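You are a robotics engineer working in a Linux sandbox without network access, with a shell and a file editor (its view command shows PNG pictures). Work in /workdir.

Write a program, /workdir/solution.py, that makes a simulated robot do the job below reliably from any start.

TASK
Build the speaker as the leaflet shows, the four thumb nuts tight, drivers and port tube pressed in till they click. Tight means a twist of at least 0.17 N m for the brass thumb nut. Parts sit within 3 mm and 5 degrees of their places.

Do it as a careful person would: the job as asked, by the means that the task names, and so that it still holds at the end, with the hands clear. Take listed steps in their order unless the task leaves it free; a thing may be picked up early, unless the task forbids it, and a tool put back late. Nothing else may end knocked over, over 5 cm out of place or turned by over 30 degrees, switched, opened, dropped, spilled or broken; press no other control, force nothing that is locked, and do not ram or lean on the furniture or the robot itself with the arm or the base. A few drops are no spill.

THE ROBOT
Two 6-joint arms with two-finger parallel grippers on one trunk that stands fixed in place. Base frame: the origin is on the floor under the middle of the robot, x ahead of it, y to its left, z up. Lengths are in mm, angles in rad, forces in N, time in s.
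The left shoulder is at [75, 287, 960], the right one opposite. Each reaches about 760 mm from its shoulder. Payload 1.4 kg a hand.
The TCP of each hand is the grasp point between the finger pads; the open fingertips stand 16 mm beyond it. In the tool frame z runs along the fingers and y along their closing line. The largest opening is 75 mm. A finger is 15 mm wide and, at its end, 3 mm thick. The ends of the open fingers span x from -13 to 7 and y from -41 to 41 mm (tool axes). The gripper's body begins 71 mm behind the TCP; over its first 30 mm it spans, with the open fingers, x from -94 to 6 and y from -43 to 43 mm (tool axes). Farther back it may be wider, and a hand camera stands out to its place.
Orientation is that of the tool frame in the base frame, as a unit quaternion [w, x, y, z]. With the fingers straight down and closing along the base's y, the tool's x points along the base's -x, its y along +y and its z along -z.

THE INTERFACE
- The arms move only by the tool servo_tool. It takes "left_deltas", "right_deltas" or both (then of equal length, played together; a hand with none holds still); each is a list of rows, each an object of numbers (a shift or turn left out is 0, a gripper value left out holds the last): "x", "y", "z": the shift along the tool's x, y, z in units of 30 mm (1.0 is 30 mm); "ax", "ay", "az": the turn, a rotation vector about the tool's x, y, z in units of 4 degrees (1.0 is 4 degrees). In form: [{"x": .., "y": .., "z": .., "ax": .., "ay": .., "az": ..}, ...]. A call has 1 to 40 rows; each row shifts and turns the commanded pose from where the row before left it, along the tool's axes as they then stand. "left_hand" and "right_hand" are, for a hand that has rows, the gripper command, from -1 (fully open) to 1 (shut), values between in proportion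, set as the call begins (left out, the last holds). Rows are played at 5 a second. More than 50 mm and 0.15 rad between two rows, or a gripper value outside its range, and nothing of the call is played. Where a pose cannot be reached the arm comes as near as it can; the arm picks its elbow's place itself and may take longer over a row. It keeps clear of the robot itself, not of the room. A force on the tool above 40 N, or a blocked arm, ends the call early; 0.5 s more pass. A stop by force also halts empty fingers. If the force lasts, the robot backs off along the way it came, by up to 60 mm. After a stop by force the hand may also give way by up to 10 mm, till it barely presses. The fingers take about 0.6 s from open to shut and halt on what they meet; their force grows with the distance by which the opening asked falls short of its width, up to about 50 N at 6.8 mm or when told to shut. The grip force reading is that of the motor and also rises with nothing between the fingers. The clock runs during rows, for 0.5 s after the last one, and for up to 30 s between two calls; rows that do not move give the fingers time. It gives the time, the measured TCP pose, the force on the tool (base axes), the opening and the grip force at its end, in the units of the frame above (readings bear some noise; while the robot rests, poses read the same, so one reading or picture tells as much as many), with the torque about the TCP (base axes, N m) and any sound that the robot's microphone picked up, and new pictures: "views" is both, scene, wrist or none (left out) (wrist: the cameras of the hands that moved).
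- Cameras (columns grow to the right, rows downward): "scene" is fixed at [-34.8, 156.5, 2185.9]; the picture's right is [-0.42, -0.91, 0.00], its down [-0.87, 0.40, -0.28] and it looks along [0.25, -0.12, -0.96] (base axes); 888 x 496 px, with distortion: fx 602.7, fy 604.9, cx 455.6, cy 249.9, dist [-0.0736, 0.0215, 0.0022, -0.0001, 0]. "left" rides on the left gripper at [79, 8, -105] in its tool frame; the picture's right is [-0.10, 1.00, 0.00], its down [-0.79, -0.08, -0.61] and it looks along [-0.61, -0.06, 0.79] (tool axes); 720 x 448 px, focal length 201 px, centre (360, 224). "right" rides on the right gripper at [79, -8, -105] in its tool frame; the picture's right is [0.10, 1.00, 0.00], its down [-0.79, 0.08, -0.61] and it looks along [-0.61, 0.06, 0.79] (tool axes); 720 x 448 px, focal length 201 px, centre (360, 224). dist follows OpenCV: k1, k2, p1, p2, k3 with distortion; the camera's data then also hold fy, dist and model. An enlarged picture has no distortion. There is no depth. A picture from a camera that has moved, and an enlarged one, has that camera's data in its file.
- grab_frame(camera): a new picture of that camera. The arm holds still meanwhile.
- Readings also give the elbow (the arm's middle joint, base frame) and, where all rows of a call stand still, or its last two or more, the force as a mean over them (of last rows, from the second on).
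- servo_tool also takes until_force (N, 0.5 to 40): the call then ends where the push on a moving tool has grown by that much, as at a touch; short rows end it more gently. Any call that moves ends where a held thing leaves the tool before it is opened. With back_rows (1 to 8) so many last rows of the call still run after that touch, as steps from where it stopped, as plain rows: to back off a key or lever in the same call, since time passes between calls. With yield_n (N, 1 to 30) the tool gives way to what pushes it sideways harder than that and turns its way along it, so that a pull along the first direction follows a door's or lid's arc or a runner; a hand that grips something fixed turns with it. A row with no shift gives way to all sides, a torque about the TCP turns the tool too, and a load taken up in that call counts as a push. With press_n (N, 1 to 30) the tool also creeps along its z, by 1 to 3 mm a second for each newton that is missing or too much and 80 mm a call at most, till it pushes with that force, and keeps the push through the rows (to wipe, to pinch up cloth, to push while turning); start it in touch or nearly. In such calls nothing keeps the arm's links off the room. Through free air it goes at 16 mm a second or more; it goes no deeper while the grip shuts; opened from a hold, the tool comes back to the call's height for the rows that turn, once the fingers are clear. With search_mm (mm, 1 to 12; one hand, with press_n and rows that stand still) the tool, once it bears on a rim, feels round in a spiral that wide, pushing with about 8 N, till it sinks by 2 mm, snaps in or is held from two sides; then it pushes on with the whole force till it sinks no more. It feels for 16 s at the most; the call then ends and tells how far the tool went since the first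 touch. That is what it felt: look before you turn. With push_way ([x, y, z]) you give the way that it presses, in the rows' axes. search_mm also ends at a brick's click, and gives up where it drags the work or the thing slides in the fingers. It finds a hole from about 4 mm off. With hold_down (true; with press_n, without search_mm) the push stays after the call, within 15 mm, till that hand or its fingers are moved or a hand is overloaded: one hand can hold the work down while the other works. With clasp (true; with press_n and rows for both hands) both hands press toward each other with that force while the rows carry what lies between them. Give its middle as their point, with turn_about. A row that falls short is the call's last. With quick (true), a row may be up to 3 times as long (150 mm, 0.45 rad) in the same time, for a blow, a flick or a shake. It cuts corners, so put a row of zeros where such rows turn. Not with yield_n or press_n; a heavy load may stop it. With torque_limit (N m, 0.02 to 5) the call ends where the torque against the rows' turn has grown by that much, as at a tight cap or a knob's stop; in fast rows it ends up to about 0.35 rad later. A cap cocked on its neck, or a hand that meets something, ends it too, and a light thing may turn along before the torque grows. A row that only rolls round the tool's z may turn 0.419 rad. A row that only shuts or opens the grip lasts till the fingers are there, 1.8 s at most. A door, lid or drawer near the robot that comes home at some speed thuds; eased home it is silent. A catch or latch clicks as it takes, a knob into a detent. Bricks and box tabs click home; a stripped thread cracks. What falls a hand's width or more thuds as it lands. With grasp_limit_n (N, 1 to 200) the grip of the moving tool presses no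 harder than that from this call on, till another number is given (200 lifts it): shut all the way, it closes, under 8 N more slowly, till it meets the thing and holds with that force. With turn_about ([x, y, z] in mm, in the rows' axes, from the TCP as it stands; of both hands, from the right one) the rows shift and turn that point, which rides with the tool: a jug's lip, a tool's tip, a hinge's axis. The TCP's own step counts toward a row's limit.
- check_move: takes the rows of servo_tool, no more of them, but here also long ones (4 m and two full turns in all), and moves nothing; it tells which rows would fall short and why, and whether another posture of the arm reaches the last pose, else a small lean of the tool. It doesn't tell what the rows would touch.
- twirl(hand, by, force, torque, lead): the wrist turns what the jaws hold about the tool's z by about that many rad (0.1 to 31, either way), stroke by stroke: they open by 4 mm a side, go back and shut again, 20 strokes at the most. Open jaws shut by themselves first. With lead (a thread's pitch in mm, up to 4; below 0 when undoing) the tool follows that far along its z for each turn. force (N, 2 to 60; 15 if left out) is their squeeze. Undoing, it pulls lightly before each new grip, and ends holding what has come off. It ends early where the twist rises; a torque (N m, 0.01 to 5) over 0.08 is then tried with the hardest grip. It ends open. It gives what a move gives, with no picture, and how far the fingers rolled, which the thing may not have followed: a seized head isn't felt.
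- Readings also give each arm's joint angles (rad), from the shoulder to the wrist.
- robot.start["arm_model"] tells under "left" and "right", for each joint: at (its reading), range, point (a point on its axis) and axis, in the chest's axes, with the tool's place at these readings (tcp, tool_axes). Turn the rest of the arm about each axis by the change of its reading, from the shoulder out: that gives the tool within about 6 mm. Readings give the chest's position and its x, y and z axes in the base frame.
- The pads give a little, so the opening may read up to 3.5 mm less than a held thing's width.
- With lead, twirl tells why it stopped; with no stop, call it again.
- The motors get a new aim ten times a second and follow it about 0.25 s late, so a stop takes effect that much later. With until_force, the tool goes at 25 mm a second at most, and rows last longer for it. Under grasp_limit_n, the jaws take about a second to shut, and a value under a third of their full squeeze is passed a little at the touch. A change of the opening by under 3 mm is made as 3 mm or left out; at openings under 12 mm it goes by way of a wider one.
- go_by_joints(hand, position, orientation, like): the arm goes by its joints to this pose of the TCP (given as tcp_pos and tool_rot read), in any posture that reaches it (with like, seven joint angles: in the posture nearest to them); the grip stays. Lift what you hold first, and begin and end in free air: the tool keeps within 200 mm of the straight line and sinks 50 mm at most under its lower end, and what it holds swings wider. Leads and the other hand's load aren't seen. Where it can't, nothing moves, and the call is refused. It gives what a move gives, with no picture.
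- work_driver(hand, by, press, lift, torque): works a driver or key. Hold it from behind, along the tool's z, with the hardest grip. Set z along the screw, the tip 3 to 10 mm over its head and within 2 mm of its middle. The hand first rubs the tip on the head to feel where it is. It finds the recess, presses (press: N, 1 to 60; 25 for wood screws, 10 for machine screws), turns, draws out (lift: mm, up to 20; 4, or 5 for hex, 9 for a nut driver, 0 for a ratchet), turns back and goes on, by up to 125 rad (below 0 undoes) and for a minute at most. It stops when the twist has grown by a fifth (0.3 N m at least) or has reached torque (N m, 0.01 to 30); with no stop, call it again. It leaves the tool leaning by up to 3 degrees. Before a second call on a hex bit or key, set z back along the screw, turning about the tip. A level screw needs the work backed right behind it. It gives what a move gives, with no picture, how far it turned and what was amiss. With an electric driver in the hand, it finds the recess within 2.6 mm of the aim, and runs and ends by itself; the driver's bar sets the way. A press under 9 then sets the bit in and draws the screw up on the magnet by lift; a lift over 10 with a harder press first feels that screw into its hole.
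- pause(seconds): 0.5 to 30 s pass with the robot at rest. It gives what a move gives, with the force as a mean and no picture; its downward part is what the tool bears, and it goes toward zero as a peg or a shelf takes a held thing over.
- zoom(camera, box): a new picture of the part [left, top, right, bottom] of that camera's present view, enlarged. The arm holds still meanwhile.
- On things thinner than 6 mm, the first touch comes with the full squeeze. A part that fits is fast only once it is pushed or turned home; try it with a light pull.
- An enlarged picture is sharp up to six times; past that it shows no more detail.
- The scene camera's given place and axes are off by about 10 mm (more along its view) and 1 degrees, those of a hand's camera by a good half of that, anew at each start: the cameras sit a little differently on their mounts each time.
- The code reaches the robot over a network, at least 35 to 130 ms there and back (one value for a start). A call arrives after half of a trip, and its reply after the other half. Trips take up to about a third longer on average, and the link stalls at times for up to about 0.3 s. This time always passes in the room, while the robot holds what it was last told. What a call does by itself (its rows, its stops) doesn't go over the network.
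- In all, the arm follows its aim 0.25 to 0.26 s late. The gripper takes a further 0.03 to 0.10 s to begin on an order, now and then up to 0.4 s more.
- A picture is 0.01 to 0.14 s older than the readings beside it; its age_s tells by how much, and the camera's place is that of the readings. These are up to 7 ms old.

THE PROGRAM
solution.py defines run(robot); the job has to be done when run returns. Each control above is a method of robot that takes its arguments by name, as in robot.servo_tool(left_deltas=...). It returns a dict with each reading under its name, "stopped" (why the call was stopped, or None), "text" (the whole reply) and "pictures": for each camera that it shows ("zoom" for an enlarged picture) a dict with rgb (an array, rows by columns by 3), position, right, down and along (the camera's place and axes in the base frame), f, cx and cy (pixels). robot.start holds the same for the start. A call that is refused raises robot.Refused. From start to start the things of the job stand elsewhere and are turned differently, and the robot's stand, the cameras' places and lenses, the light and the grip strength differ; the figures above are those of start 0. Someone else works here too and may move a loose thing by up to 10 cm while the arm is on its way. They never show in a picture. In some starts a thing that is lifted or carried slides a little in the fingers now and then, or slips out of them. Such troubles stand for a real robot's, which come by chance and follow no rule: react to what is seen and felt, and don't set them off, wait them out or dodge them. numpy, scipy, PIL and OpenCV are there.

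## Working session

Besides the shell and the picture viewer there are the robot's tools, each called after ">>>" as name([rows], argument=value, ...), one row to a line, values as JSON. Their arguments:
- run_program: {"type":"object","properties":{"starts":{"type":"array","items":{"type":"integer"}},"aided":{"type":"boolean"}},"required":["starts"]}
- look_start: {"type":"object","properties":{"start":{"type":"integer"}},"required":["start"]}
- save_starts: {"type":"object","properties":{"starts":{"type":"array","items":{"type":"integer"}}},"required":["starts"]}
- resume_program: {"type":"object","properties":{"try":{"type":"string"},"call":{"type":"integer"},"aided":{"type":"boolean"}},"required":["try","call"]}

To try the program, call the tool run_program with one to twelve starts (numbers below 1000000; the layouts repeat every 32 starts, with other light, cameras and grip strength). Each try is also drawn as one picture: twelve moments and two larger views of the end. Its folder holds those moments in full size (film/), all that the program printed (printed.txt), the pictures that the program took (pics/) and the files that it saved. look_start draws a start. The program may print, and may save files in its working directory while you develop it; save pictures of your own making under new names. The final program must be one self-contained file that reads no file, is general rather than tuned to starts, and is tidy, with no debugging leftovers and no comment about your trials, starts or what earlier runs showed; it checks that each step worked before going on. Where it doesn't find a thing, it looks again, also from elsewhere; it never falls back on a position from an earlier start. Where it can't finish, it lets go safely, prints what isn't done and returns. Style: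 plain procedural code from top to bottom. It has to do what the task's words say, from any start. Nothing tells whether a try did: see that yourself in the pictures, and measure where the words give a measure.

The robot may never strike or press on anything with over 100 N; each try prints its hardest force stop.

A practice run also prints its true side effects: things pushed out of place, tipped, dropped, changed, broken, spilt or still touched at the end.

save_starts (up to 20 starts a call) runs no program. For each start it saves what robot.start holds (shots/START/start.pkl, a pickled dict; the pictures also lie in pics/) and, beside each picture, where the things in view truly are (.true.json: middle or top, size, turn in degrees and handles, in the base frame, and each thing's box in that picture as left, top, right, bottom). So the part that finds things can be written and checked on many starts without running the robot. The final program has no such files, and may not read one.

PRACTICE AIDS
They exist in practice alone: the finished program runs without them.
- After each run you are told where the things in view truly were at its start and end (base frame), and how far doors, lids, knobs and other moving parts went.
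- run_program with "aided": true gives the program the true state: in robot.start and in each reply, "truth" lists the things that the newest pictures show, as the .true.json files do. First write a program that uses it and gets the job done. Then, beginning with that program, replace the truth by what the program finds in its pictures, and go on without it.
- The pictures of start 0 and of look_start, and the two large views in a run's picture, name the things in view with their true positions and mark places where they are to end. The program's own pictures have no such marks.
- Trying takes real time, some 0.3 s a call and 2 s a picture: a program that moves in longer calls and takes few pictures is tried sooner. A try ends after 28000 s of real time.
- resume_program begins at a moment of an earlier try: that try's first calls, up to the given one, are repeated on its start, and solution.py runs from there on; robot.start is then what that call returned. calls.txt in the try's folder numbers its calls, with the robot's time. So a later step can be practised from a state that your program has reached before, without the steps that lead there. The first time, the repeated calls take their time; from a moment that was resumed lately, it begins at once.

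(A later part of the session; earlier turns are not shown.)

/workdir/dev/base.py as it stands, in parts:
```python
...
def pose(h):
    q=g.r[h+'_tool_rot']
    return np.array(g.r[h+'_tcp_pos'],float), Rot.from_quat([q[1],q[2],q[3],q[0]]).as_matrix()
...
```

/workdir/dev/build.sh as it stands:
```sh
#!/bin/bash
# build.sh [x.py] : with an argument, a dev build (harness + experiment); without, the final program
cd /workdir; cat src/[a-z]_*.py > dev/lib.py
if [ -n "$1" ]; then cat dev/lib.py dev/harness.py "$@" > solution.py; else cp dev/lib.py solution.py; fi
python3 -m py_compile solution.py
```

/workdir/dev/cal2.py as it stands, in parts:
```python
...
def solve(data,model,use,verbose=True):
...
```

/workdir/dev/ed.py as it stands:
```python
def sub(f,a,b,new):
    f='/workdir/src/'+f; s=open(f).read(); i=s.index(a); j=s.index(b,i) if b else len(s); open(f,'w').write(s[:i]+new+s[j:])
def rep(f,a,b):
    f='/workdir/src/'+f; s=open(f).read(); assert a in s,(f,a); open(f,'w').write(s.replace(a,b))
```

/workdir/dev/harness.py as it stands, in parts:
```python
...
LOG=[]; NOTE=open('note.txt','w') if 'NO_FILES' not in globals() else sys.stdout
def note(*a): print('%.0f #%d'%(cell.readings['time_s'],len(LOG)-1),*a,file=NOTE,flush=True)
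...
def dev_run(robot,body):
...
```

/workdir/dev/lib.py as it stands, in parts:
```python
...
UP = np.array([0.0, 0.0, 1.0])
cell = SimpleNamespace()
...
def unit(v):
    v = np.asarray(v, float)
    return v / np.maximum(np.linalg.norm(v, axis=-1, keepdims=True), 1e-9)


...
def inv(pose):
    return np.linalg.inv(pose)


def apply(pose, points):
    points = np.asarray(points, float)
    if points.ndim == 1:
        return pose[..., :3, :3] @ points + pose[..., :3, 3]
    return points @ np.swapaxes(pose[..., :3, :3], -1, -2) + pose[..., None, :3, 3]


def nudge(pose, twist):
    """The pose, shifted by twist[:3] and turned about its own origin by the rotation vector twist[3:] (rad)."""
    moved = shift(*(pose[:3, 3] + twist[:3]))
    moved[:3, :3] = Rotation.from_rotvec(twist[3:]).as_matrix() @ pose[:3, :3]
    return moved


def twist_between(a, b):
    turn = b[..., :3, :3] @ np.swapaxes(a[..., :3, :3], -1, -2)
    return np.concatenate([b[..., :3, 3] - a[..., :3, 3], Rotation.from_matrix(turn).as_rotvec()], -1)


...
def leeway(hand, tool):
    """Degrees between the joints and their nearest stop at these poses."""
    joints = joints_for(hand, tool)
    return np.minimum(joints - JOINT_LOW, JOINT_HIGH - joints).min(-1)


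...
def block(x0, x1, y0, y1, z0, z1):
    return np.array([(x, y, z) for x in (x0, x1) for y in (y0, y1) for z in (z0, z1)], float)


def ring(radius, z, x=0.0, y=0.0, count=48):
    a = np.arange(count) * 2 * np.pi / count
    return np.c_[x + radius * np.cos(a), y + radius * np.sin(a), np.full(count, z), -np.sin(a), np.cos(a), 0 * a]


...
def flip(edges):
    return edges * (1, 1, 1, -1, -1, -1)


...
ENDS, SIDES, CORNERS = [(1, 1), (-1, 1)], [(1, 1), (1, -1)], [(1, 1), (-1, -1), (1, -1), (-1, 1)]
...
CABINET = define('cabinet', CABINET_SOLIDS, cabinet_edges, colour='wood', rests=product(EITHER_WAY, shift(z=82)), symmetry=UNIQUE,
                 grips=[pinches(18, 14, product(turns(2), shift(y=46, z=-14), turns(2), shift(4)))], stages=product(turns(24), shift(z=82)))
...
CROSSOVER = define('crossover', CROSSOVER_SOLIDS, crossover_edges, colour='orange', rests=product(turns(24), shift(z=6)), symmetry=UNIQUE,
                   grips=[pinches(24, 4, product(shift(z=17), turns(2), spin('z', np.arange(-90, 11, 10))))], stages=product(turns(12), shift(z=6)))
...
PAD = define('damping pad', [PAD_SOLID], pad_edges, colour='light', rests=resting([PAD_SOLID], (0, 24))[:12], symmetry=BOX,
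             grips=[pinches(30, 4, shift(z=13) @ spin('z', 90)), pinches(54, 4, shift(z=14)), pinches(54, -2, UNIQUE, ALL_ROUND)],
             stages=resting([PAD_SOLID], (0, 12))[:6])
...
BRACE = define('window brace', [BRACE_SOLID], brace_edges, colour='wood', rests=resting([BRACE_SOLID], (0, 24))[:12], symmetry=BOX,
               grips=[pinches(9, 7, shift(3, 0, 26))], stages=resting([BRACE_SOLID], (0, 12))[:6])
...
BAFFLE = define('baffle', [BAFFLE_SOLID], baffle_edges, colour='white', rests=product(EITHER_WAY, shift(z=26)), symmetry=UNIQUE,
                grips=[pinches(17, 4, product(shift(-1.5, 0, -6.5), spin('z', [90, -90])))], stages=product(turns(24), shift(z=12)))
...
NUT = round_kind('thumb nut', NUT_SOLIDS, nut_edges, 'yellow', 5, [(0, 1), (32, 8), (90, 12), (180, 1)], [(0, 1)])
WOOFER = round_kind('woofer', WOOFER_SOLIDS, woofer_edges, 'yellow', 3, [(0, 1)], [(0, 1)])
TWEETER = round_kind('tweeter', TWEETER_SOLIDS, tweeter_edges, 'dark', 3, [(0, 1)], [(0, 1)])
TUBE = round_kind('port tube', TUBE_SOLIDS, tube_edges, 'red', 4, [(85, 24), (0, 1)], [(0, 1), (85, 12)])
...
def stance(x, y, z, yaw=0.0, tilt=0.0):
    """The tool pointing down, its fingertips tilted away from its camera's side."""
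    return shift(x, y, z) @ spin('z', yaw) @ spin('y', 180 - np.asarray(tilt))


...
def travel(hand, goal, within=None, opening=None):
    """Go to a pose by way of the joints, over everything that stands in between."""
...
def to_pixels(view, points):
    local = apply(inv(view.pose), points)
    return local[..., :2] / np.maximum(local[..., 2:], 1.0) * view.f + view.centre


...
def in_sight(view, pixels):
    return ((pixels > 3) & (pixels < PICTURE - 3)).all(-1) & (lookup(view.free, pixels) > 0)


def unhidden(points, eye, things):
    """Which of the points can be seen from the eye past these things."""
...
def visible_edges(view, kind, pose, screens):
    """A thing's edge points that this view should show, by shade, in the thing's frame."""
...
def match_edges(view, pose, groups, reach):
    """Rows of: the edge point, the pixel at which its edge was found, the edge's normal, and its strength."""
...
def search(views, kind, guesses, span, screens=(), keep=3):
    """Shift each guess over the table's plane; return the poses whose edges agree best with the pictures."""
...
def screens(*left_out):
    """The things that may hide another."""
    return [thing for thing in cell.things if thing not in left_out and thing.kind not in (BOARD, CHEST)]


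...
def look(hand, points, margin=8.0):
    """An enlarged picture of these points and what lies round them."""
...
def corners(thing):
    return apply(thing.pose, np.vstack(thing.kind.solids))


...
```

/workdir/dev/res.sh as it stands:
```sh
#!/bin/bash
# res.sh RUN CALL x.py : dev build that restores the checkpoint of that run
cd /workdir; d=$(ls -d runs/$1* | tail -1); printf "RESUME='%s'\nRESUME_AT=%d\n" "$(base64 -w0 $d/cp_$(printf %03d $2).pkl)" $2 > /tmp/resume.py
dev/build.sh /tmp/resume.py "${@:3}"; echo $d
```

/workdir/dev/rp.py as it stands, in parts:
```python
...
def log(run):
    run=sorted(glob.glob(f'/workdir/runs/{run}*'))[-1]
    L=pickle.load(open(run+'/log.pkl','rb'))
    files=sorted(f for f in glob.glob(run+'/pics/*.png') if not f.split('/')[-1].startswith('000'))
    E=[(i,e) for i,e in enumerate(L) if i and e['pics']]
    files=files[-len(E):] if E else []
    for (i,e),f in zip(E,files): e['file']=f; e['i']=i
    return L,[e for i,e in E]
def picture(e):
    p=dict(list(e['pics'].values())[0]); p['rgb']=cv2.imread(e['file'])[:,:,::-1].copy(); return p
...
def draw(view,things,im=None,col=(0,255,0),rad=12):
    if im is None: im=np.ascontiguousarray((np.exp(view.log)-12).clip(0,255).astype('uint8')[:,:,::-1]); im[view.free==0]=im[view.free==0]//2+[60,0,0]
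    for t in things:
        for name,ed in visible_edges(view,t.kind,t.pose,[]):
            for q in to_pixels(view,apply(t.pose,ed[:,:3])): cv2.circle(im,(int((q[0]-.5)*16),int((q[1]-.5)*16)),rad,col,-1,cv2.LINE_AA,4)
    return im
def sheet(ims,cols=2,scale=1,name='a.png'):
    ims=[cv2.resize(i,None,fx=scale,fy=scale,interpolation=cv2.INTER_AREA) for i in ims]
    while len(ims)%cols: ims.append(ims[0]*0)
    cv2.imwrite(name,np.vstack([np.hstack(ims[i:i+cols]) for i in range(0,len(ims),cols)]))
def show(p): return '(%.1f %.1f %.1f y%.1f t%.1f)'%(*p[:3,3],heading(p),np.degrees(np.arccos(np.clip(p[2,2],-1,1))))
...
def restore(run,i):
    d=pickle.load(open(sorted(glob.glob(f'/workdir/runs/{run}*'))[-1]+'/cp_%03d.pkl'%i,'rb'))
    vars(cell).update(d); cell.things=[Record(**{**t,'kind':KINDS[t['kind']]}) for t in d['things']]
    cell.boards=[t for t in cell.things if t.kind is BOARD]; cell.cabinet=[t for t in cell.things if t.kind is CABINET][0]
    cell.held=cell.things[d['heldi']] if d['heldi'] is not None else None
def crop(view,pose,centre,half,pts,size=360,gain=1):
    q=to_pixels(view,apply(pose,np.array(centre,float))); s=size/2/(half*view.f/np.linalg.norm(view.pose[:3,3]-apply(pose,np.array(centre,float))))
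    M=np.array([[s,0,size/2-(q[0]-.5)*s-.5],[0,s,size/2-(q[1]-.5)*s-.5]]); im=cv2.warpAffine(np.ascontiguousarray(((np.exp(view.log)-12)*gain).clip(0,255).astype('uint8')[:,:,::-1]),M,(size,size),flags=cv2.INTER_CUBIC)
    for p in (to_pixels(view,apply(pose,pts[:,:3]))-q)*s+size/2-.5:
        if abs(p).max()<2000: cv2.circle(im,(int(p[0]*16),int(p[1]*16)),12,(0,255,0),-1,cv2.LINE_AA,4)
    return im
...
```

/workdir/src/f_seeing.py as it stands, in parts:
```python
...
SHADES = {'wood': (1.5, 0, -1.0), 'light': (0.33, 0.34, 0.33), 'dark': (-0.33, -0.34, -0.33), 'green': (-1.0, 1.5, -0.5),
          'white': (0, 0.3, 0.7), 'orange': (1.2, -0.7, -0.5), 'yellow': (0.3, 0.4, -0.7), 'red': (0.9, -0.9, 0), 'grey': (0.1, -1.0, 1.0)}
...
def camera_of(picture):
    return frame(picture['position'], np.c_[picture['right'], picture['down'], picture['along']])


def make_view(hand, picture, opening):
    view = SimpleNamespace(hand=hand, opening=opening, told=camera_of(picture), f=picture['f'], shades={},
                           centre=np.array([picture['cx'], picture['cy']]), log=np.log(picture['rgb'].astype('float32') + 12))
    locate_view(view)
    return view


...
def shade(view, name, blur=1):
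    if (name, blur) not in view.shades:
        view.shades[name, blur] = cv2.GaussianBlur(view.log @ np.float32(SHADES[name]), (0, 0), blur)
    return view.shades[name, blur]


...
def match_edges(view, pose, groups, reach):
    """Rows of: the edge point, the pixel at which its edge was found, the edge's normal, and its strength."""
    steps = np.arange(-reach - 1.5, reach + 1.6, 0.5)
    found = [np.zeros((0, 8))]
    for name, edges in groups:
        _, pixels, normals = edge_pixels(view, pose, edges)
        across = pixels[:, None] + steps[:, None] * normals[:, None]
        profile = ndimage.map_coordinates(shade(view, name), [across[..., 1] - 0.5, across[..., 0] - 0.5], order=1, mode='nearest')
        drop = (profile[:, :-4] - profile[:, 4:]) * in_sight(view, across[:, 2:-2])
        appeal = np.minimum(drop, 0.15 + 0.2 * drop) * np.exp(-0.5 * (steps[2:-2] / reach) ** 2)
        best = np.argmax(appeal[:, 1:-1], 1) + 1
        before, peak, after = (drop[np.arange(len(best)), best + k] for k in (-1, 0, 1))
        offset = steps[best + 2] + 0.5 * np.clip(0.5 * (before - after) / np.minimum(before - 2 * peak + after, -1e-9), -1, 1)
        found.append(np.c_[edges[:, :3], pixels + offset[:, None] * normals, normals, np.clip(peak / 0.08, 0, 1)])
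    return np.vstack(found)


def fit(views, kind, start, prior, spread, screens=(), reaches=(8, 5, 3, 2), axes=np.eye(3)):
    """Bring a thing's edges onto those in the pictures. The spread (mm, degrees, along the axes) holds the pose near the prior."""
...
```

View /workdir/dev/a.png

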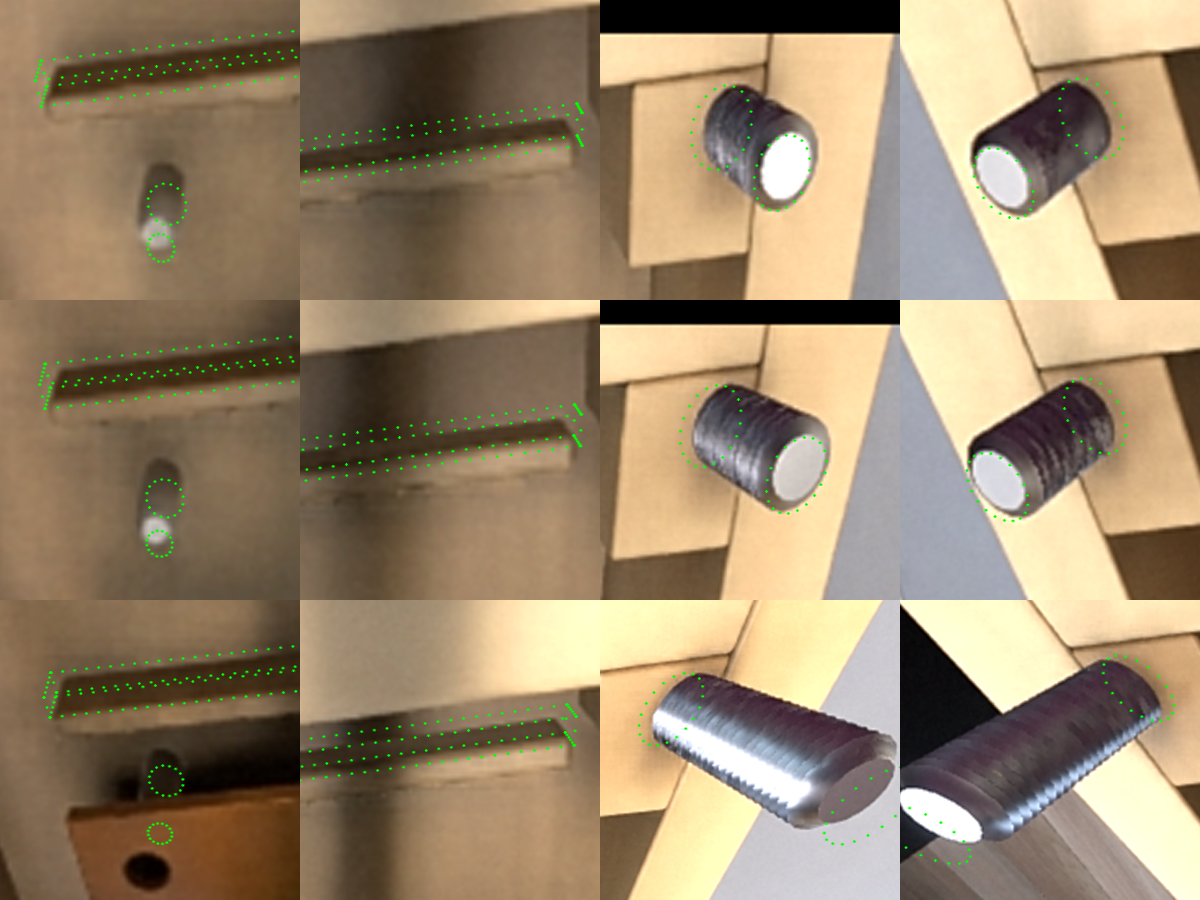

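```bash
cd /workdir/dev && cat > x4.py <<'E'
def tour(h,t,specs,regions,z):
    for x,y,yaw,tilt in specs:
        p=apply(t.pose,np.array([x,y,0])); g=stance(p[0],p[1],z,yaw,tilt)
        if leeway(h,g)<0: note('skip',t.kind.name,x,y,yaw); continue
        travel(h,g); cell.tag=(cell.things.index(t),len(LOG))
        for r in regions: look(h,apply(t.pose,r) if r is not None else corners(t))
def body():
    c=cell.cabinet; T=lambda k:[t for t in cell.things if t.kind is k]
    R=[block(-160,160,-55,55,-70,27),block(-135,-60,-45,45,-70,27),block(-60,40,-45,45,-70,0),block(60,135,-45,45,-70,27)]
    tour('right',c,[(60,-40,0,5),(-30,-40,12,15),(0,0,100,10),(90,0,100,5),(60,30,-70,10),(100,0,-60,0),(40,-10,140,20)],R,900)
    for k,i in ((WOOFER,1),(TWEETER,0),(TUBE,0),(NUT,0)): tour('right',T(k)[i],[(0,0,0,20),(0,0,80,10),(0,0,-80,10)],[None],830)
    tour('left',c,[(-60,-40,0,5),(0,0,-80,10),(-70,0,-80,0),(-70,20,60,10),(-40,-10,-130,20)],R,900)
    b=T(BAFFLE)[0]; tour('left',b,[(0,-20,0,20),(60,-40,-70,15),(-60,-40,70,15)],[None,block(-140,-50,-55,55,0,0),block(-50,50,-55,55,0,0),block(50,140,-55,55,0,0)],860)
    for k in (CROSSOVER,BRACE,PAD): tour('left',T(k)[0],[(0,0,0,10),(0,0,80,10),(0,0,-80,10)],[None],870 if k is BRACE else 845)
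def run(robot): dev_run(robot,body)
E
./res.sh 013 30 dev/x4.py
```

```text
runs/013_start17
```

>>> resume_program(try="runs/013_start17", call=30)

```text
start 17: the program ran to its end; ended at 292 s after 121 calls; force stops 0; side effects: none; picture: runs/015_start17/film.png
truly, at the start (base frame, mm): speaker cabinet middle [379.0, -23.0, 794.0], turned -79.0 degrees; crossover middle [402.0, 231.0, 768.0], turned -119.0 degrees; window brace middle [401.0, 381.0, 782.0], turned -90.0 degrees; damping pad middle [320.0, 309.0, 768.0], turned -102.0 degrees; damping pad middle [320.0, 236.0, 768.0], turned 0.0 degrees; speaker baffle middle [518.0, 295.0, 768.0], turned -90.0 degrees; woofer middle [554.0, -257.0, 768.0], turned 34.0 degrees; woofer middle [505.0, -367.0, 768.0], turned -102.0 degrees; tweeter middle [456.0, -297.0, 761.0], turned -86.0 degrees; port tube middle [358.0, -393.0, 765.0], turned -8.0 degrees; brass thumb nut middle [533.0, -150.0, 747.0], turned 40.0 degrees; brass thumb nut middle [367.0, -278.0, 755.0], turned -13.0 degrees; brass thumb nut middle [300.0, -290.0, 755.0], turned 170.0 degrees; brass thumb nut middle [574.0, -443.0, 755.0], turned 83.0 degrees; cabinet parts board middle [430.0, 295.0, 753.0], turned -90.0 degrees; purple plug middle [552.0, 464.0, 747.0], turned -90.0 degrees
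truly, at the end (base frame, mm): speaker cabinet middle [379.0, -23.0, 794.0], turned -79.0 degrees; crossover middle [402.0, 231.0, 768.0], turned -119.0 degrees; window brace middle [401.0, 381.0, 782.0], turned -90.0 degrees; damping pad middle [320.0, 309.0, 768.0], turned -102.0 degrees; damping pad middle [320.0, 236.0, 768.0], turned 0.0 degrees; speaker baffle middle [518.0, 295.0, 768.0], turned -90.0 degrees; woofer middle [554.0, -257.0, 768.0], turned 34.0 degrees; woofer middle [505.0, -367.0, 768.0], turned -102.0 degrees; tweeter middle [456.0, -297.0, 761.0], turned -86.0 degrees; port tube middle [358.0, -393.0, 765.0], turned -8.0 degrees; brass thumb nut middle [533.0, -150.0, 747.0], turned 40.0 degrees; brass thumb nut middle [367.0, -278.0, 755.0], turned -13.0 degrees; brass thumb nut middle [300.0, -290.0, 755.0], turned 170.0 degrees; brass thumb nut middle [574.0, -443.0, 755.0], turned 83.0 degrees; cabinet parts board middle [430.0, 295.0, 753.0], turned -90.0 degrees; purple plug middle [552.0, 464.0, 747.0], turned -90.0 degrees
```

```bash
cd /workdir/dev && python3 - <<'E'
from ed import *
rep('f_seeing.py',"""        profile = ndimage.map_coordinates(shade(view, name), [across[..., 1] - 0.5, across[..., 0] - 0.5], order=1, mode='nearest')
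""","""        colours = cv2.remap(view.smooth, np.float32(across - 0.5), None, cv2.INTER_LINEAR, borderMode=cv2.BORDER_REPLICATE)
        profile = colours / colours.mean(1, keepdims=True) @ SHADES[name]
""")
rep('f_seeing.py',"""    view = SimpleNamespace(hand=hand, opening=opening, told=camera_of(picture), f=picture['f'], shades={},
                           centre=np.array([picture['cx'], picture['cy']]), log=np.log(picture['rgb'].astype('float32') + 12))
""","""    colours = np.float32(picture['rgb']) + 12
    view = SimpleNamespace(hand=hand, opening=opening, told=camera_of(picture), f=picture['f'], centre=np.array([picture['cx'], picture['cy']]),
                           log=np.log(colours), smooth=cv2.GaussianBlur(colours, (0, 0), 0.9), shades={})
""")
E
./build.sh; cat >> rp.py <<'E'
def groups(run):
    L,E=log(run); G={}
    for e in E:
        if e.get('tag'):
            cell.flaws=e['flaws']; h=e['kw']['camera']; G.setdefault(e['tag'],[]).append(make_view(h,picture(e),e['state'][h+'_width']))
    return G
E
cat > t.py <<'E'
from rp import *
restore('013',30); G=groups('015'); c=cell.cabinet; ims=[]
for (i,_),vs in G.items():
    if cell.things[i] is c:
        f=fit(vs[:1],CABINET,c.pose,c.pose,[5,5,5,2,2,2],[],(12,8,5,3,2)); print(vs[0].hand,twist_between(c.pose,f.pose)*[1,1,1,57,57,57],'%.2f'%f.share,apply(inv(f.pose),vs[0].pose[:3,3]).round())
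        ims.append(vs)
sheet([draw(v,[]) for v in (ims[0][0],ims[0][2],ims[2][1],ims[2][2])],2,0.9)
E
python3 t.py
```

```text
Traceback (most recent call last):
  File "/workdir/dev/t.py", line 2, in <module>
    restore('013',30); G=groups('015'); c=cell.cabinet; ims=[]
                         ~~~~~~^^^^^^^
  File "/workdir/dev/rp.py", line 64, in groups
    cell.flaws=e['flaws']; h=e['kw']['camera']; G.setdefault(e['tag'],[]).append(make_view(h,picture(e),e['state'][h+'_width']))
                                                                                             ~~~~~~~^^^
  File "/workdir/dev/rp.py", line 14, in picture
    p=dict(list(e['pics'].values())[0]); p['rgb']=cv2.imread(e['file'])[:,:,::-1].copy(); return p
                                                             ~^^^^^^^^
KeyError: 'file'
```

View /workdir/dev/a.png

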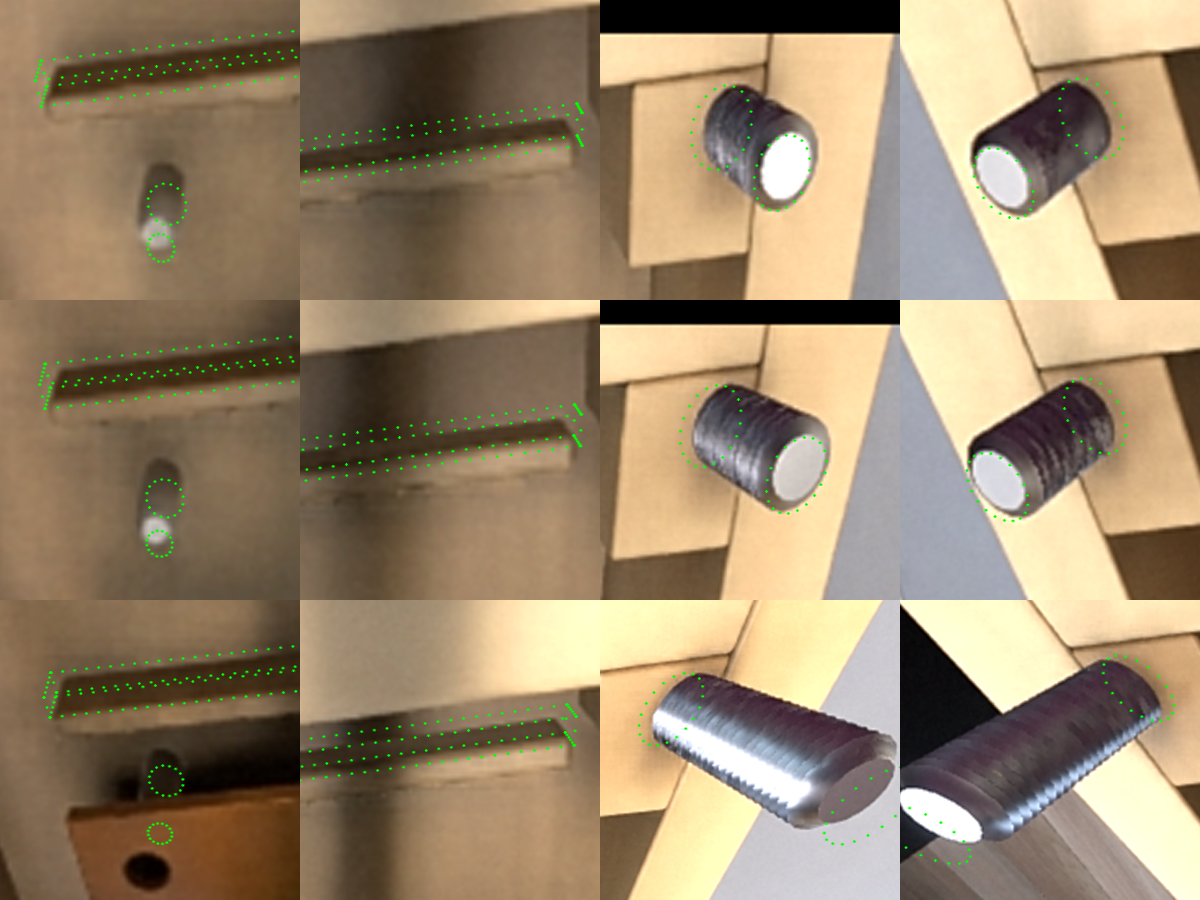

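```bash
cd /workdir/dev && sed -i "s/if i and e\['pics'\]\]/if e['name']!='start' and e['pics']]/" rp.py && ls ../runs/015*/pics | wc -l && python3 t.py
```

```text
164
right [-0.89  0.21  1.49  0.26 -0.33  0.21] 0.85 [  49. -139.  180.]
right [-0.9   0.25  2.25  0.07 -0.3   0.12] 0.83 [ -22. -155.  159.]
right [ 0.53  0.1   1.85 -0.16  0.   -0.06] 0.78 [106.   4. 170.]
right [ 0.65  0.04  1.85 -0.01  0.03 -0.08] 0.79 [188.   5. 176.]
right [ 0.42 -0.36  1.95  0.13 -0.12 -0.2 ] 0.82 [-45.   6. 170.]
right [-0.23  0.03  2.06  0.26 -0.31 -0.11] 0.77 [ 17. -31. 183.]
right [-1.52  1.03  1.47 -0.1   0.18  0.17] 0.80 [136.  69. 151.]
left [-1.55  0.19  1.77  0.06 -0.48 -0.15] 0.80 [ -84. -115.  172.]
left [-2.09 -1.35  1.83  0.26 -0.17 -0.17] 0.84 [-89.  13. 160.]
left [-0.15  0.99  2.28 -0.01 -0.62  0.04] 0.82 [-141.    9.  170.]
left [-0.06  1.24  2.04  0.12 -0.54  0.16] 0.83 [ -7. -43. 161.]
left [-2.42 -0.23  1.68  0.16 -0.35 -0.16] 0.78 [-102.   79.  147.]
```

View /workdir/dev/a.png

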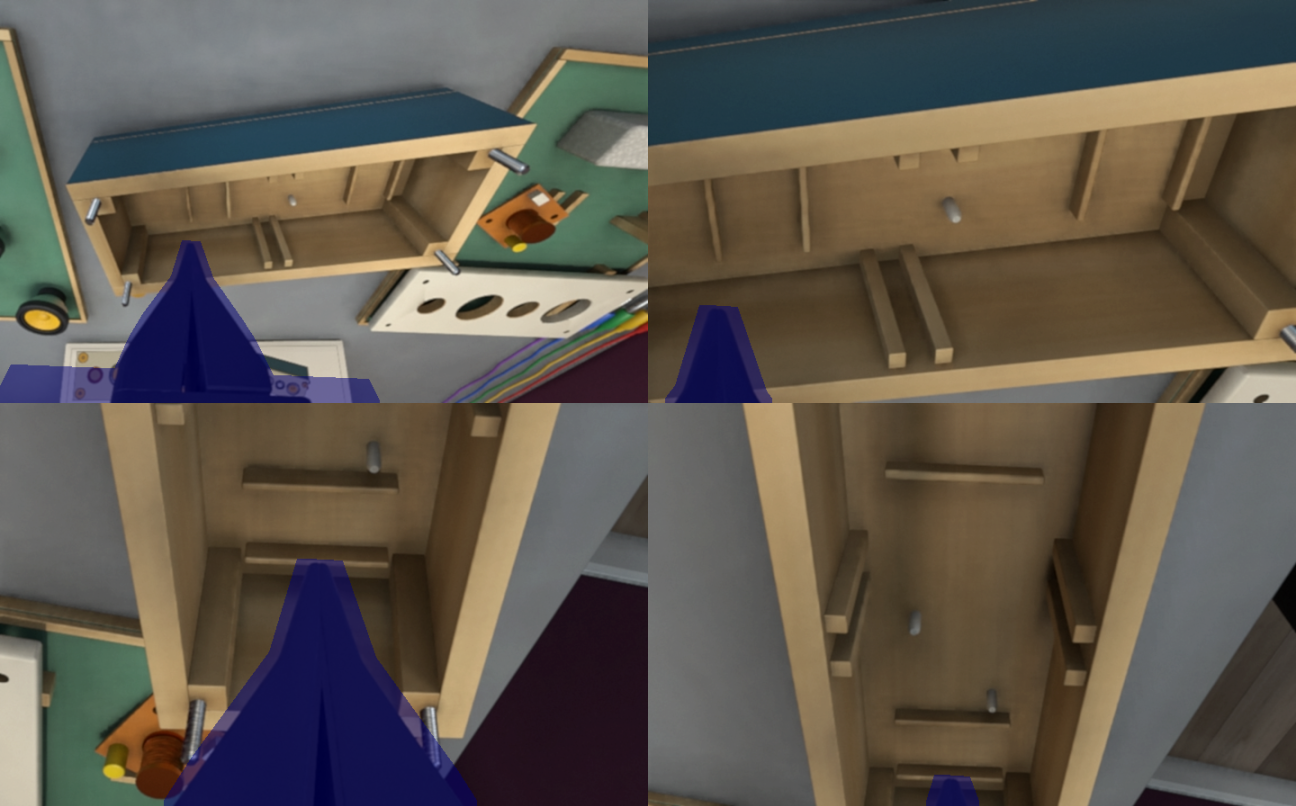

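```bash
cd /workdir/dev && cat > ba.py <<'E'
from rp import *
SHADES['steel']=(-1,0,1)
def seg(a,b,n=10):
    a,b=np.array(a,float),np.array(b,float); t=(np.arange(n)+.5)/n*.84+.08
    return np.c_[a+t[:,None]*(b-a),np.tile(unit(b-a),(n,1))]
def poly(c,n=10): return np.vstack([seg(a,b,n) for a,b in zip(c,c[1:]+c[:1])])
def rect(x0,x1,y0,y1,z,n=10): return poly([(x0,y0,z),(x1,y0,z),(x1,y1,z),(x0,y1,z)],n)
def cyl(x,y,r,z0,z1,eye,n=6):
    d=unit([eye[0]-x,eye[1]-y,0]); s=np.cross(UP,d)*r; c=np.array([x,y,0.])
    return np.vstack([seg(c+s+UP*z0,c+s+UP*z1,n),seg(c-s+UP*z1,c-s+UP*z0,n)])
def arc(x,y,r,z,eye,side,n=8,half=65):
    a=np.arctan2(eye[1]-y,eye[0]-x)+(0 if side>0 else np.pi)+np.radians(np.linspace(-half,half,n))
    return np.c_[x+r*np.cos(a),y+r*np.sin(a),np.full(n,z),-np.sin(a),np.cos(a),0*a]
def bundle(G,thing,model,P,fixed=(),reaches=(8,5,4,3),tie=None,occl=True):
    """tie=(mm,deg): hold each view's pose near a common one"""
    names=[k for k in P if k not in fixed]; VS=[vs for (i,_),vs in G.items() if cell.things[i] is thing]
    poses=[]
    for vs in VS:
        g=search(vs[:1],thing.kind,[thing.pose],10,screens(thing),1)[0]
        poses.append(fit(vs[:1],thing.kind,g,g,[5,5,5,3,3,3],screens(thing),(12,8,5,3,2)).pose)
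    common=poses[0].copy() if tie is None else nudge(thing.pose,np.mean([twist_between(thing.pose,p) for p in poses],0))
    n=len(names)+6*len(VS)+6
    for reach in reaches:
        H=np.zeros((n,n)); b=np.zeros(n); stats={}
        for k,(vs,pose) in enumerate(zip(VS,poses)):
            eye=apply(inv(pose),vs[0].pose[:3,3]); M=model(SimpleNamespace(**P),eye)
            dM=[model(SimpleNamespace(**{**P,q:P[q]+.01}),eye) for q in names]
            for v in vs:
                grain=max(1,.3*v.f/np.linalg.norm(eye))
                for j,(tag,sh,ed) in enumerate(M):
                    pts=apply(pose,ed[:,:3]); ok=in_sight(v,to_pixels(v,pts))
                    if occl: ok&=unhidden(pts+unit(v.pose[:3,3]-pts)*occl*4,v.pose[:3,3],[SimpleNamespace(kind=thing.kind,pose=pose)])
                    if not ok.any(): continue
                    m=match_edges(v,pose,[(sh,ed[ok])],reach*grain); nr=m[:,5:7]; p0=to_pixels(v,pts[ok]); miss=((m[:,3:5]-p0)*nr).sum(1)/grain
                    J=np.zeros((ok.sum(),n))
                    for a,d in enumerate(dM): J[:,a]=((to_pixels(v,apply(pose,d[j][2][ok,:3]))-p0)*nr).sum(1)/.01/grain
                    for a in range(6):
                        t=np.eye(6)[a]*(1e-2 if a<3 else 1e-4); J[:,len(names)+6*k+a]=((to_pixels(v,apply(nudge(pose,t),ed[ok,:3]))-p0)*nr).sum(1)/t[a]/grain
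                    w=m[:,7]/(1+(miss/(.3*reach))**2)**2; H+=J.T*w@J; b+=J.T*w@miss; stats.setdefault(tag,[]).extend((abs(miss)<1)*m[:,7])
            if tie:
                W=1/np.r_[[tie[0]]*3,np.radians([tie[1]]*3)]**2*4; J=np.zeros((6,n)); J[:,len(names)+6*k:][:,:6]=np.eye(6); J[:,-6:]=-np.eye(6)
                H+=J.T*W@J; b+=J.T*W@twist_between(pose,common)
        H+=np.diag(np.r_[np.full(len(names),.3),np.tile([.01,.01,.01,30,30,30],len(VS)+1)]); x=np.linalg.solve(H,b)
        for a,q in enumerate(names): P[q]+=x[a]
        poses=[nudge(p,x[len(names)+6*k:][:6]) for k,p in enumerate(poses)]; common=nudge(common,x[-6:])
    sd=np.sqrt(np.diag(np.linalg.inv(H)))
    print(' '.join('%s=%.2f±%.2f'%(q,P[q],s) for q,s in zip(names,sd))); print({k:'%.2f/%d'%(np.mean(v),len(v)) for k,v in stats.items()})
    print('z',np.array([p[2,3] for p in poses]))
    return VS,poses
E
cat > t.py <<'E'
from ba import *
restore('013',30); G=groups('015'); c=cell.cabinet
def model(p,eye):
    half=[(p.px,-p.yi),(p.px,-p.py),(p.xi,-p.py),(p.xi,p.py),(p.px,p.py),(p.px,p.yi)]
    inner=poly([(x*s,y*s,0) for s in (1,-1) for x,y in half],8)
    M=[('outer','wood',rect(-140-p.b,140+p.b,-55-p.b,55+p.b,0,30)),('inner','wood',flip(inner))]
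    M.append(('floor','light',np.vstack([seg((x0*s,-p.yi*s,p.zf),(x1*s,-p.yi*s,p.zf),12) for s in (1,-1) for x0,x1 in ((-110,-15),(15,110)) if eye[1]*s>-30])))
    for x,x0 in zip((p.r1,p.r2,p.r3,p.r4),(-113,-77,32,68)):
        s=np.sign(eye[0]-x0)
        if abs(eye[0]-x0)>35:
            xx=x+p.rt*s; M+=[('ribtop','light',seg((xx,-27*s,p.rh),(xx,27*s,p.rh))),('ribfoot','light',seg((xx,27*s,p.zf),(xx,-27*s,p.zf)))]
    for x,y in ((p.x1,p.y1),(p.x2,p.y2)): M+=[('peg','steel',cyl(x,y,p.pr,-69,-62,eye)),('pegfoot','steel',arc(x,y,p.pr,p.zf,eye,1)),('pegtop','steel',arc(x,y,p.pr2,p.pz,eye,-1))]
    for a,b in CORNERS:
        M+=[('stud','steel',cyl(a*p.sx,b*p.sy,p.sr,0,20,eye)),('studfoot','steel',arc(a*p.sx,b*p.sy,p.sr,0,eye,1)),('studtop','steel',arc(a*p.sx,b*p.sy,p.sr2,p.sz,eye,-1))]
        xs=sorted([a*p.q0,a*p.q1]); ys=sorted([b*p.qy,b*43]); r=rect(*xs,*ys,p.qz,4); M.append(('slot','light',r[abs(r[:,1])<42.9]))
    return M
P=dict(b=0,xi=128,yi=43,px=114,py=30,zf=-70,r1=-113.25,r2=-76.75,r3=31.75,r4=68.25,rt=1.25,rh=-64,x1=-62,y1=-18,x2=-26,y2=18,pr=2.25,pr2=1.6,pz=-58,sx=124,sy=39,sr=3,sr2=2.3,sz=27,q0=5.3,q1=11.3,qy=37,qz=-4)
bundle(G,c,model,P,fixed=('b',),reaches=(10,8,6,4,3,3)); bundle(G,c,model,P,reaches=(3,3,3))
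E
time python3 t.py
```

```text
xi=128.01±0.03 yi=43.03±0.02 px=113.99±0.02 py=29.96±0.02 zf=-69.46±0.06 r1=-111.86±0.05 r2=-75.88±0.04 r3=32.11±0.03 r4=68.09±0.03 rt=1.33±0.03 rh=-60.31±0.07 x1=-63.86±0.05 y1=-18.02±0.04 x2=-25.81±0.03 y2=17.82±0.03 pr=2.19±0.02 pr2=1.57±0.05 pz=-56.76±0.13 sx=124.15±0.03 sy=40.06±0.02 sr=2.55±0.02 sr2=2.38±0.07 sz=23.77±0.19 q0=6.87±0.06 q1=12.93±0.04 qy=36.08±0.02 qz=-4.05±0.04
{'outer': '0.97/2537', 'inner': '0.90/1921', 'floor': '0.93/1079', 'ribtop': '0.99/832', 'ribfoot': '0.94/818', 'peg': '0.79/672', 'pegfoot': '0.63/456', 'pegtop': '0.98/464', 'stud': '0.58/646', 'studfoot': '0.76/535', 'studtop': '0.42/313', 'slot': '0.49/1746'}
z [823.55 824.33 823.77 823.61 823.64 824.11 823.53 823.8  823.78 823.55 824.01 823.48]
b=-0.08±0.03 xi=127.93±0.04 yi=42.99±0.02 px=113.94±0.03 py=29.93±0.02 zf=-69.43±0.06 r1=-111.80±0.06 r2=-75.87±0.04 r3=32.02±0.03 r4=67.99±0.04 rt=1.31±0.03 rh=-60.30±0.07 x1=-63.83±0.05 y1=-18.00±0.04 x2=-25.80±0.03 y2=17.78±0.03 pr=2.16±0.02 pr2=1.57±0.05 pz=-56.68±0.13 sx=124.09±0.04 sy=40.03±0.03 sr=2.53±0.02 sr2=2.42±0.07 sz=23.55±0.19 q0=7.18±0.04 q1=13.07±0.04 qy=36.04±0.03 qz=-4.10±0.04
{'outer': '0.97/2537', 'inner': '0.90/1922', 'floor': '0.93/1078', 'ribtop': '0.98/837', 'ribfoot': '0.94/818', 'peg': '0.80/672', 'pegfoot': '0.65/456', 'pegtop': '0.96/464', 'stud': '0.56/647', 'studfoot': '0.78/533', 'studtop': '0.50/256', 'slot': '0.55/1747'}
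z [823.67 824.44 823.94 823.73 823.86 824.29 823.6  823.96 823.95 823.81 824.19 823.75]
real	0m22.228s
user	0m26.101s
sys	0m0.709s
```

```bash
cd /workdir/dev && cat >> t.py <<'E'
P.update(q0=5.5,q1=13.5,sr=3,sz=27,sr2=2.2)
VS,poses=bundle(G,c,model,P,fixed=list(P),reaches=(3,))
ims=[]
for k,j,ce,h in ((0,2,(0,38,-6),20),(2,2,(0,38,-6),20),(9,2,(0,-38,-6),20),(3,3,(124,40,12),20),(7,1,(-124,-40,12),20),(9,1,(-124,40,12),20),(0,3,(124,-40,12),20),(8,1,(-64,-18,-62),14)):
    eye=apply(inv(poses[k]),VS[k][0].pose[:3,3]); ims.append(crop(VS[k][j],poses[k],ce,h,np.vstack([e for _,_,e in model(SimpleNamespace(**P),eye)]+[ring(2.2,27,124*a,40*b,12) for a,b in CORNERS]),280))
sheet(ims,4)
E
python3 t.py | tail -1
```

```text
z [823.55 824.36 823.93 823.72 823.9  824.37 823.5  823.92 823.86 824.05 824.18 823.71]
```

View /workdir/dev/a.png

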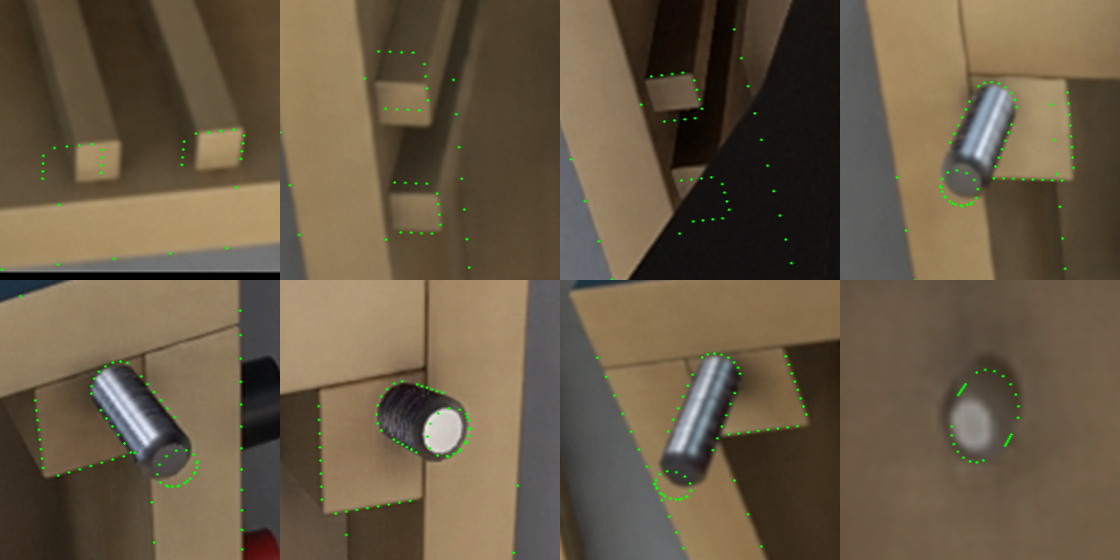

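```bash
cd /workdir/dev && sed -i '/^bundle(G,c,model,P,fixed=(.b.,)/,$d; s/xs=sorted(\[a\*p.q0,a\*p.q1\])/xs=sorted([p.qc+a*p.q0,p.qc+a*p.q1])/' t.py && cat >> t.py <<'E'
P.update(r1=-112,r2=-76,r3=32,r4=68,rh=-60,x1=-64,pz=-56.5,sy=40,sz=24,qc=-2,qy=36,sr=2.8)
bundle(G,c,model,P,fixed=[k for k in P if k[0]!='q'],reaches=(5,4,3))
T=lambda k:[t for t in cell.things if t.kind is k]
def mb(p,eye):
    out=[('outer','white',rect(-140-p.b,140+p.b,-55-p.b,55+p.b,p.zo,30))]
    r=out[0][2]; out=[('outer','white',r[np.cross(r[:,3:],eye*[1,1,0]-r[:,:3].round())[:,2]>0] if 0 else r)]
    for x,r in ((p.w1,p.rw),(p.w2,p.rw),(p.t,p.rt),(p.p,p.rp)): out.append(('hole','white',flip(ring(r,0,x,0,32))))
    for a,b in CORNERS: out.append(('stud','white',flip(ring(p.rs,0,a*p.sx,b*p.sy,12))))
    return out
P=dict(b=0,zo=0,w1=-82,w2=31,t=-26,p=92,rw=24.5,rt=16.5,rp=15.5,rs=3.5,sx=124,sy=40)
VS,poses=bundle(G,T(BAFFLE)[0],mb,P,fixed=('b','zo'),reaches=(10,8,6,4,3),occl=False)
ims=[crop(VS[k][j],poses[k],ce,h,np.vstack([e for _,_,e in mb(SimpleNamespace(**P),None)]),280) for k,j,ce,h in ((0,1,(-124,-40,0),25),(0,2,(0,0,0),45),(1,3,(124,-40,0),25),(2,1,(-124,40,0),25))]
for t in (T(CROSSOVER)[0],T(BRACE)[0],T(PAD)[0],T(WOOFER)[1],T(TWEETER)[0],T(TUBE)[0],T(NUT)[0]):
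    vs=[vs[0] for (i,_),vs in G.items() if cell.things[i] is t]; g=search(vs,t.kind,[t.pose],10,screens(t),1)[0]
    f=fit(vs,t.kind,g,g,[5,5,5,5,5,5],screens(t),(12,8,5,3,2)); out=[]
    for v in vs:
        f1=fit([v],t.kind,f.pose,f.pose,[5,5,5,3,3,3],screens(t)); d=twist_between(f.pose,f1.pose)[:3]; out.append('%.2f %+.1f'%(f1.share,d@unit(v.pose[:3,3]-f.pose[:3,3])))
        if len(out)<3 and (t.kind not in (PAD,TWEETER) or len(out)<2): ims.append(crop(v,f1.pose,t.kind.middle,t.kind.size*1.1,np.vstack([e for _,e in visible_edges(v,t.kind,f1.pose,[])]),280))
    print(t.kind.name,show(f.pose),out)
sheet(ims,4)
E
python3 t.py
```

```text
q0=5.25±0.02 q1=11.13±0.02 qy=36.07±0.02 qz=-4.07±0.03 qc=-1.98±0.03
{'outer': '0.97/2533', 'inner': '0.90/1922', 'floor': '0.93/1078', 'ribtop': '0.92/837', 'ribfoot': '0.95/818', 'peg': '0.76/672', 'pegfoot': '0.55/456', 'pegtop': '0.91/464', 'stud': '0.59/670', 'studfoot': '0.65/543', 'studtop': '0.44/338', 'slot': '0.95/1745'}
z [823.5  824.27 823.81 823.52 823.67 824.06 823.43 823.83 823.81 823.72 824.09 823.68]
w1=-82.68±0.10 w2=32.18±0.12 t=-25.22±0.12 p=93.21±0.09 rw=24.60±0.03 rt=16.72±0.04 rp=15.50±0.04 rs=3.29±0.05 sx=125.00±0.07 sy=40.24±0.07
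{'outer': '0.86/609', 'hole': '0.77/911', 'stud': '0.80/216'}
z [773.69 773.65 772.59]
crossover (393.7 240.9 756.7 y-117.2 t8.6) ['0.78 -0.6', '0.71 -1.2', '0.71 -1.2']
window brace (390.7 389.8 781.1 y91.2 t0.7) ['0.78 -0.1', '0.62 -2.0', '0.51 +1.5']
damping pad (309.8 316.9 767.4 y79.9 t3.3) ['0.67 -2.3', '0.64 -2.9', '0.52 -1.8']
woofer (512.9 -354.5 786.5 y-3.5 t0.9) ['0.73 -0.0', '0.78 -1.8', '0.74 -0.1']
tweeter (461.8 -284.1 772.3 y-10.8 t0.2) ['0.89 +0.4', '0.85 +0.4', '0.88 -0.7']
port tube (339.2 -380.4 768.2 y153.0 t82.3) ['0.78 -2.9', '0.77 -5.8', '0.69 -4.6']
thumb nut (370.7 -268.3 762.1 y3.6 t5.5) ['0.69 -3.8', '0.70 -3.2', '0.67 -3.9']
```

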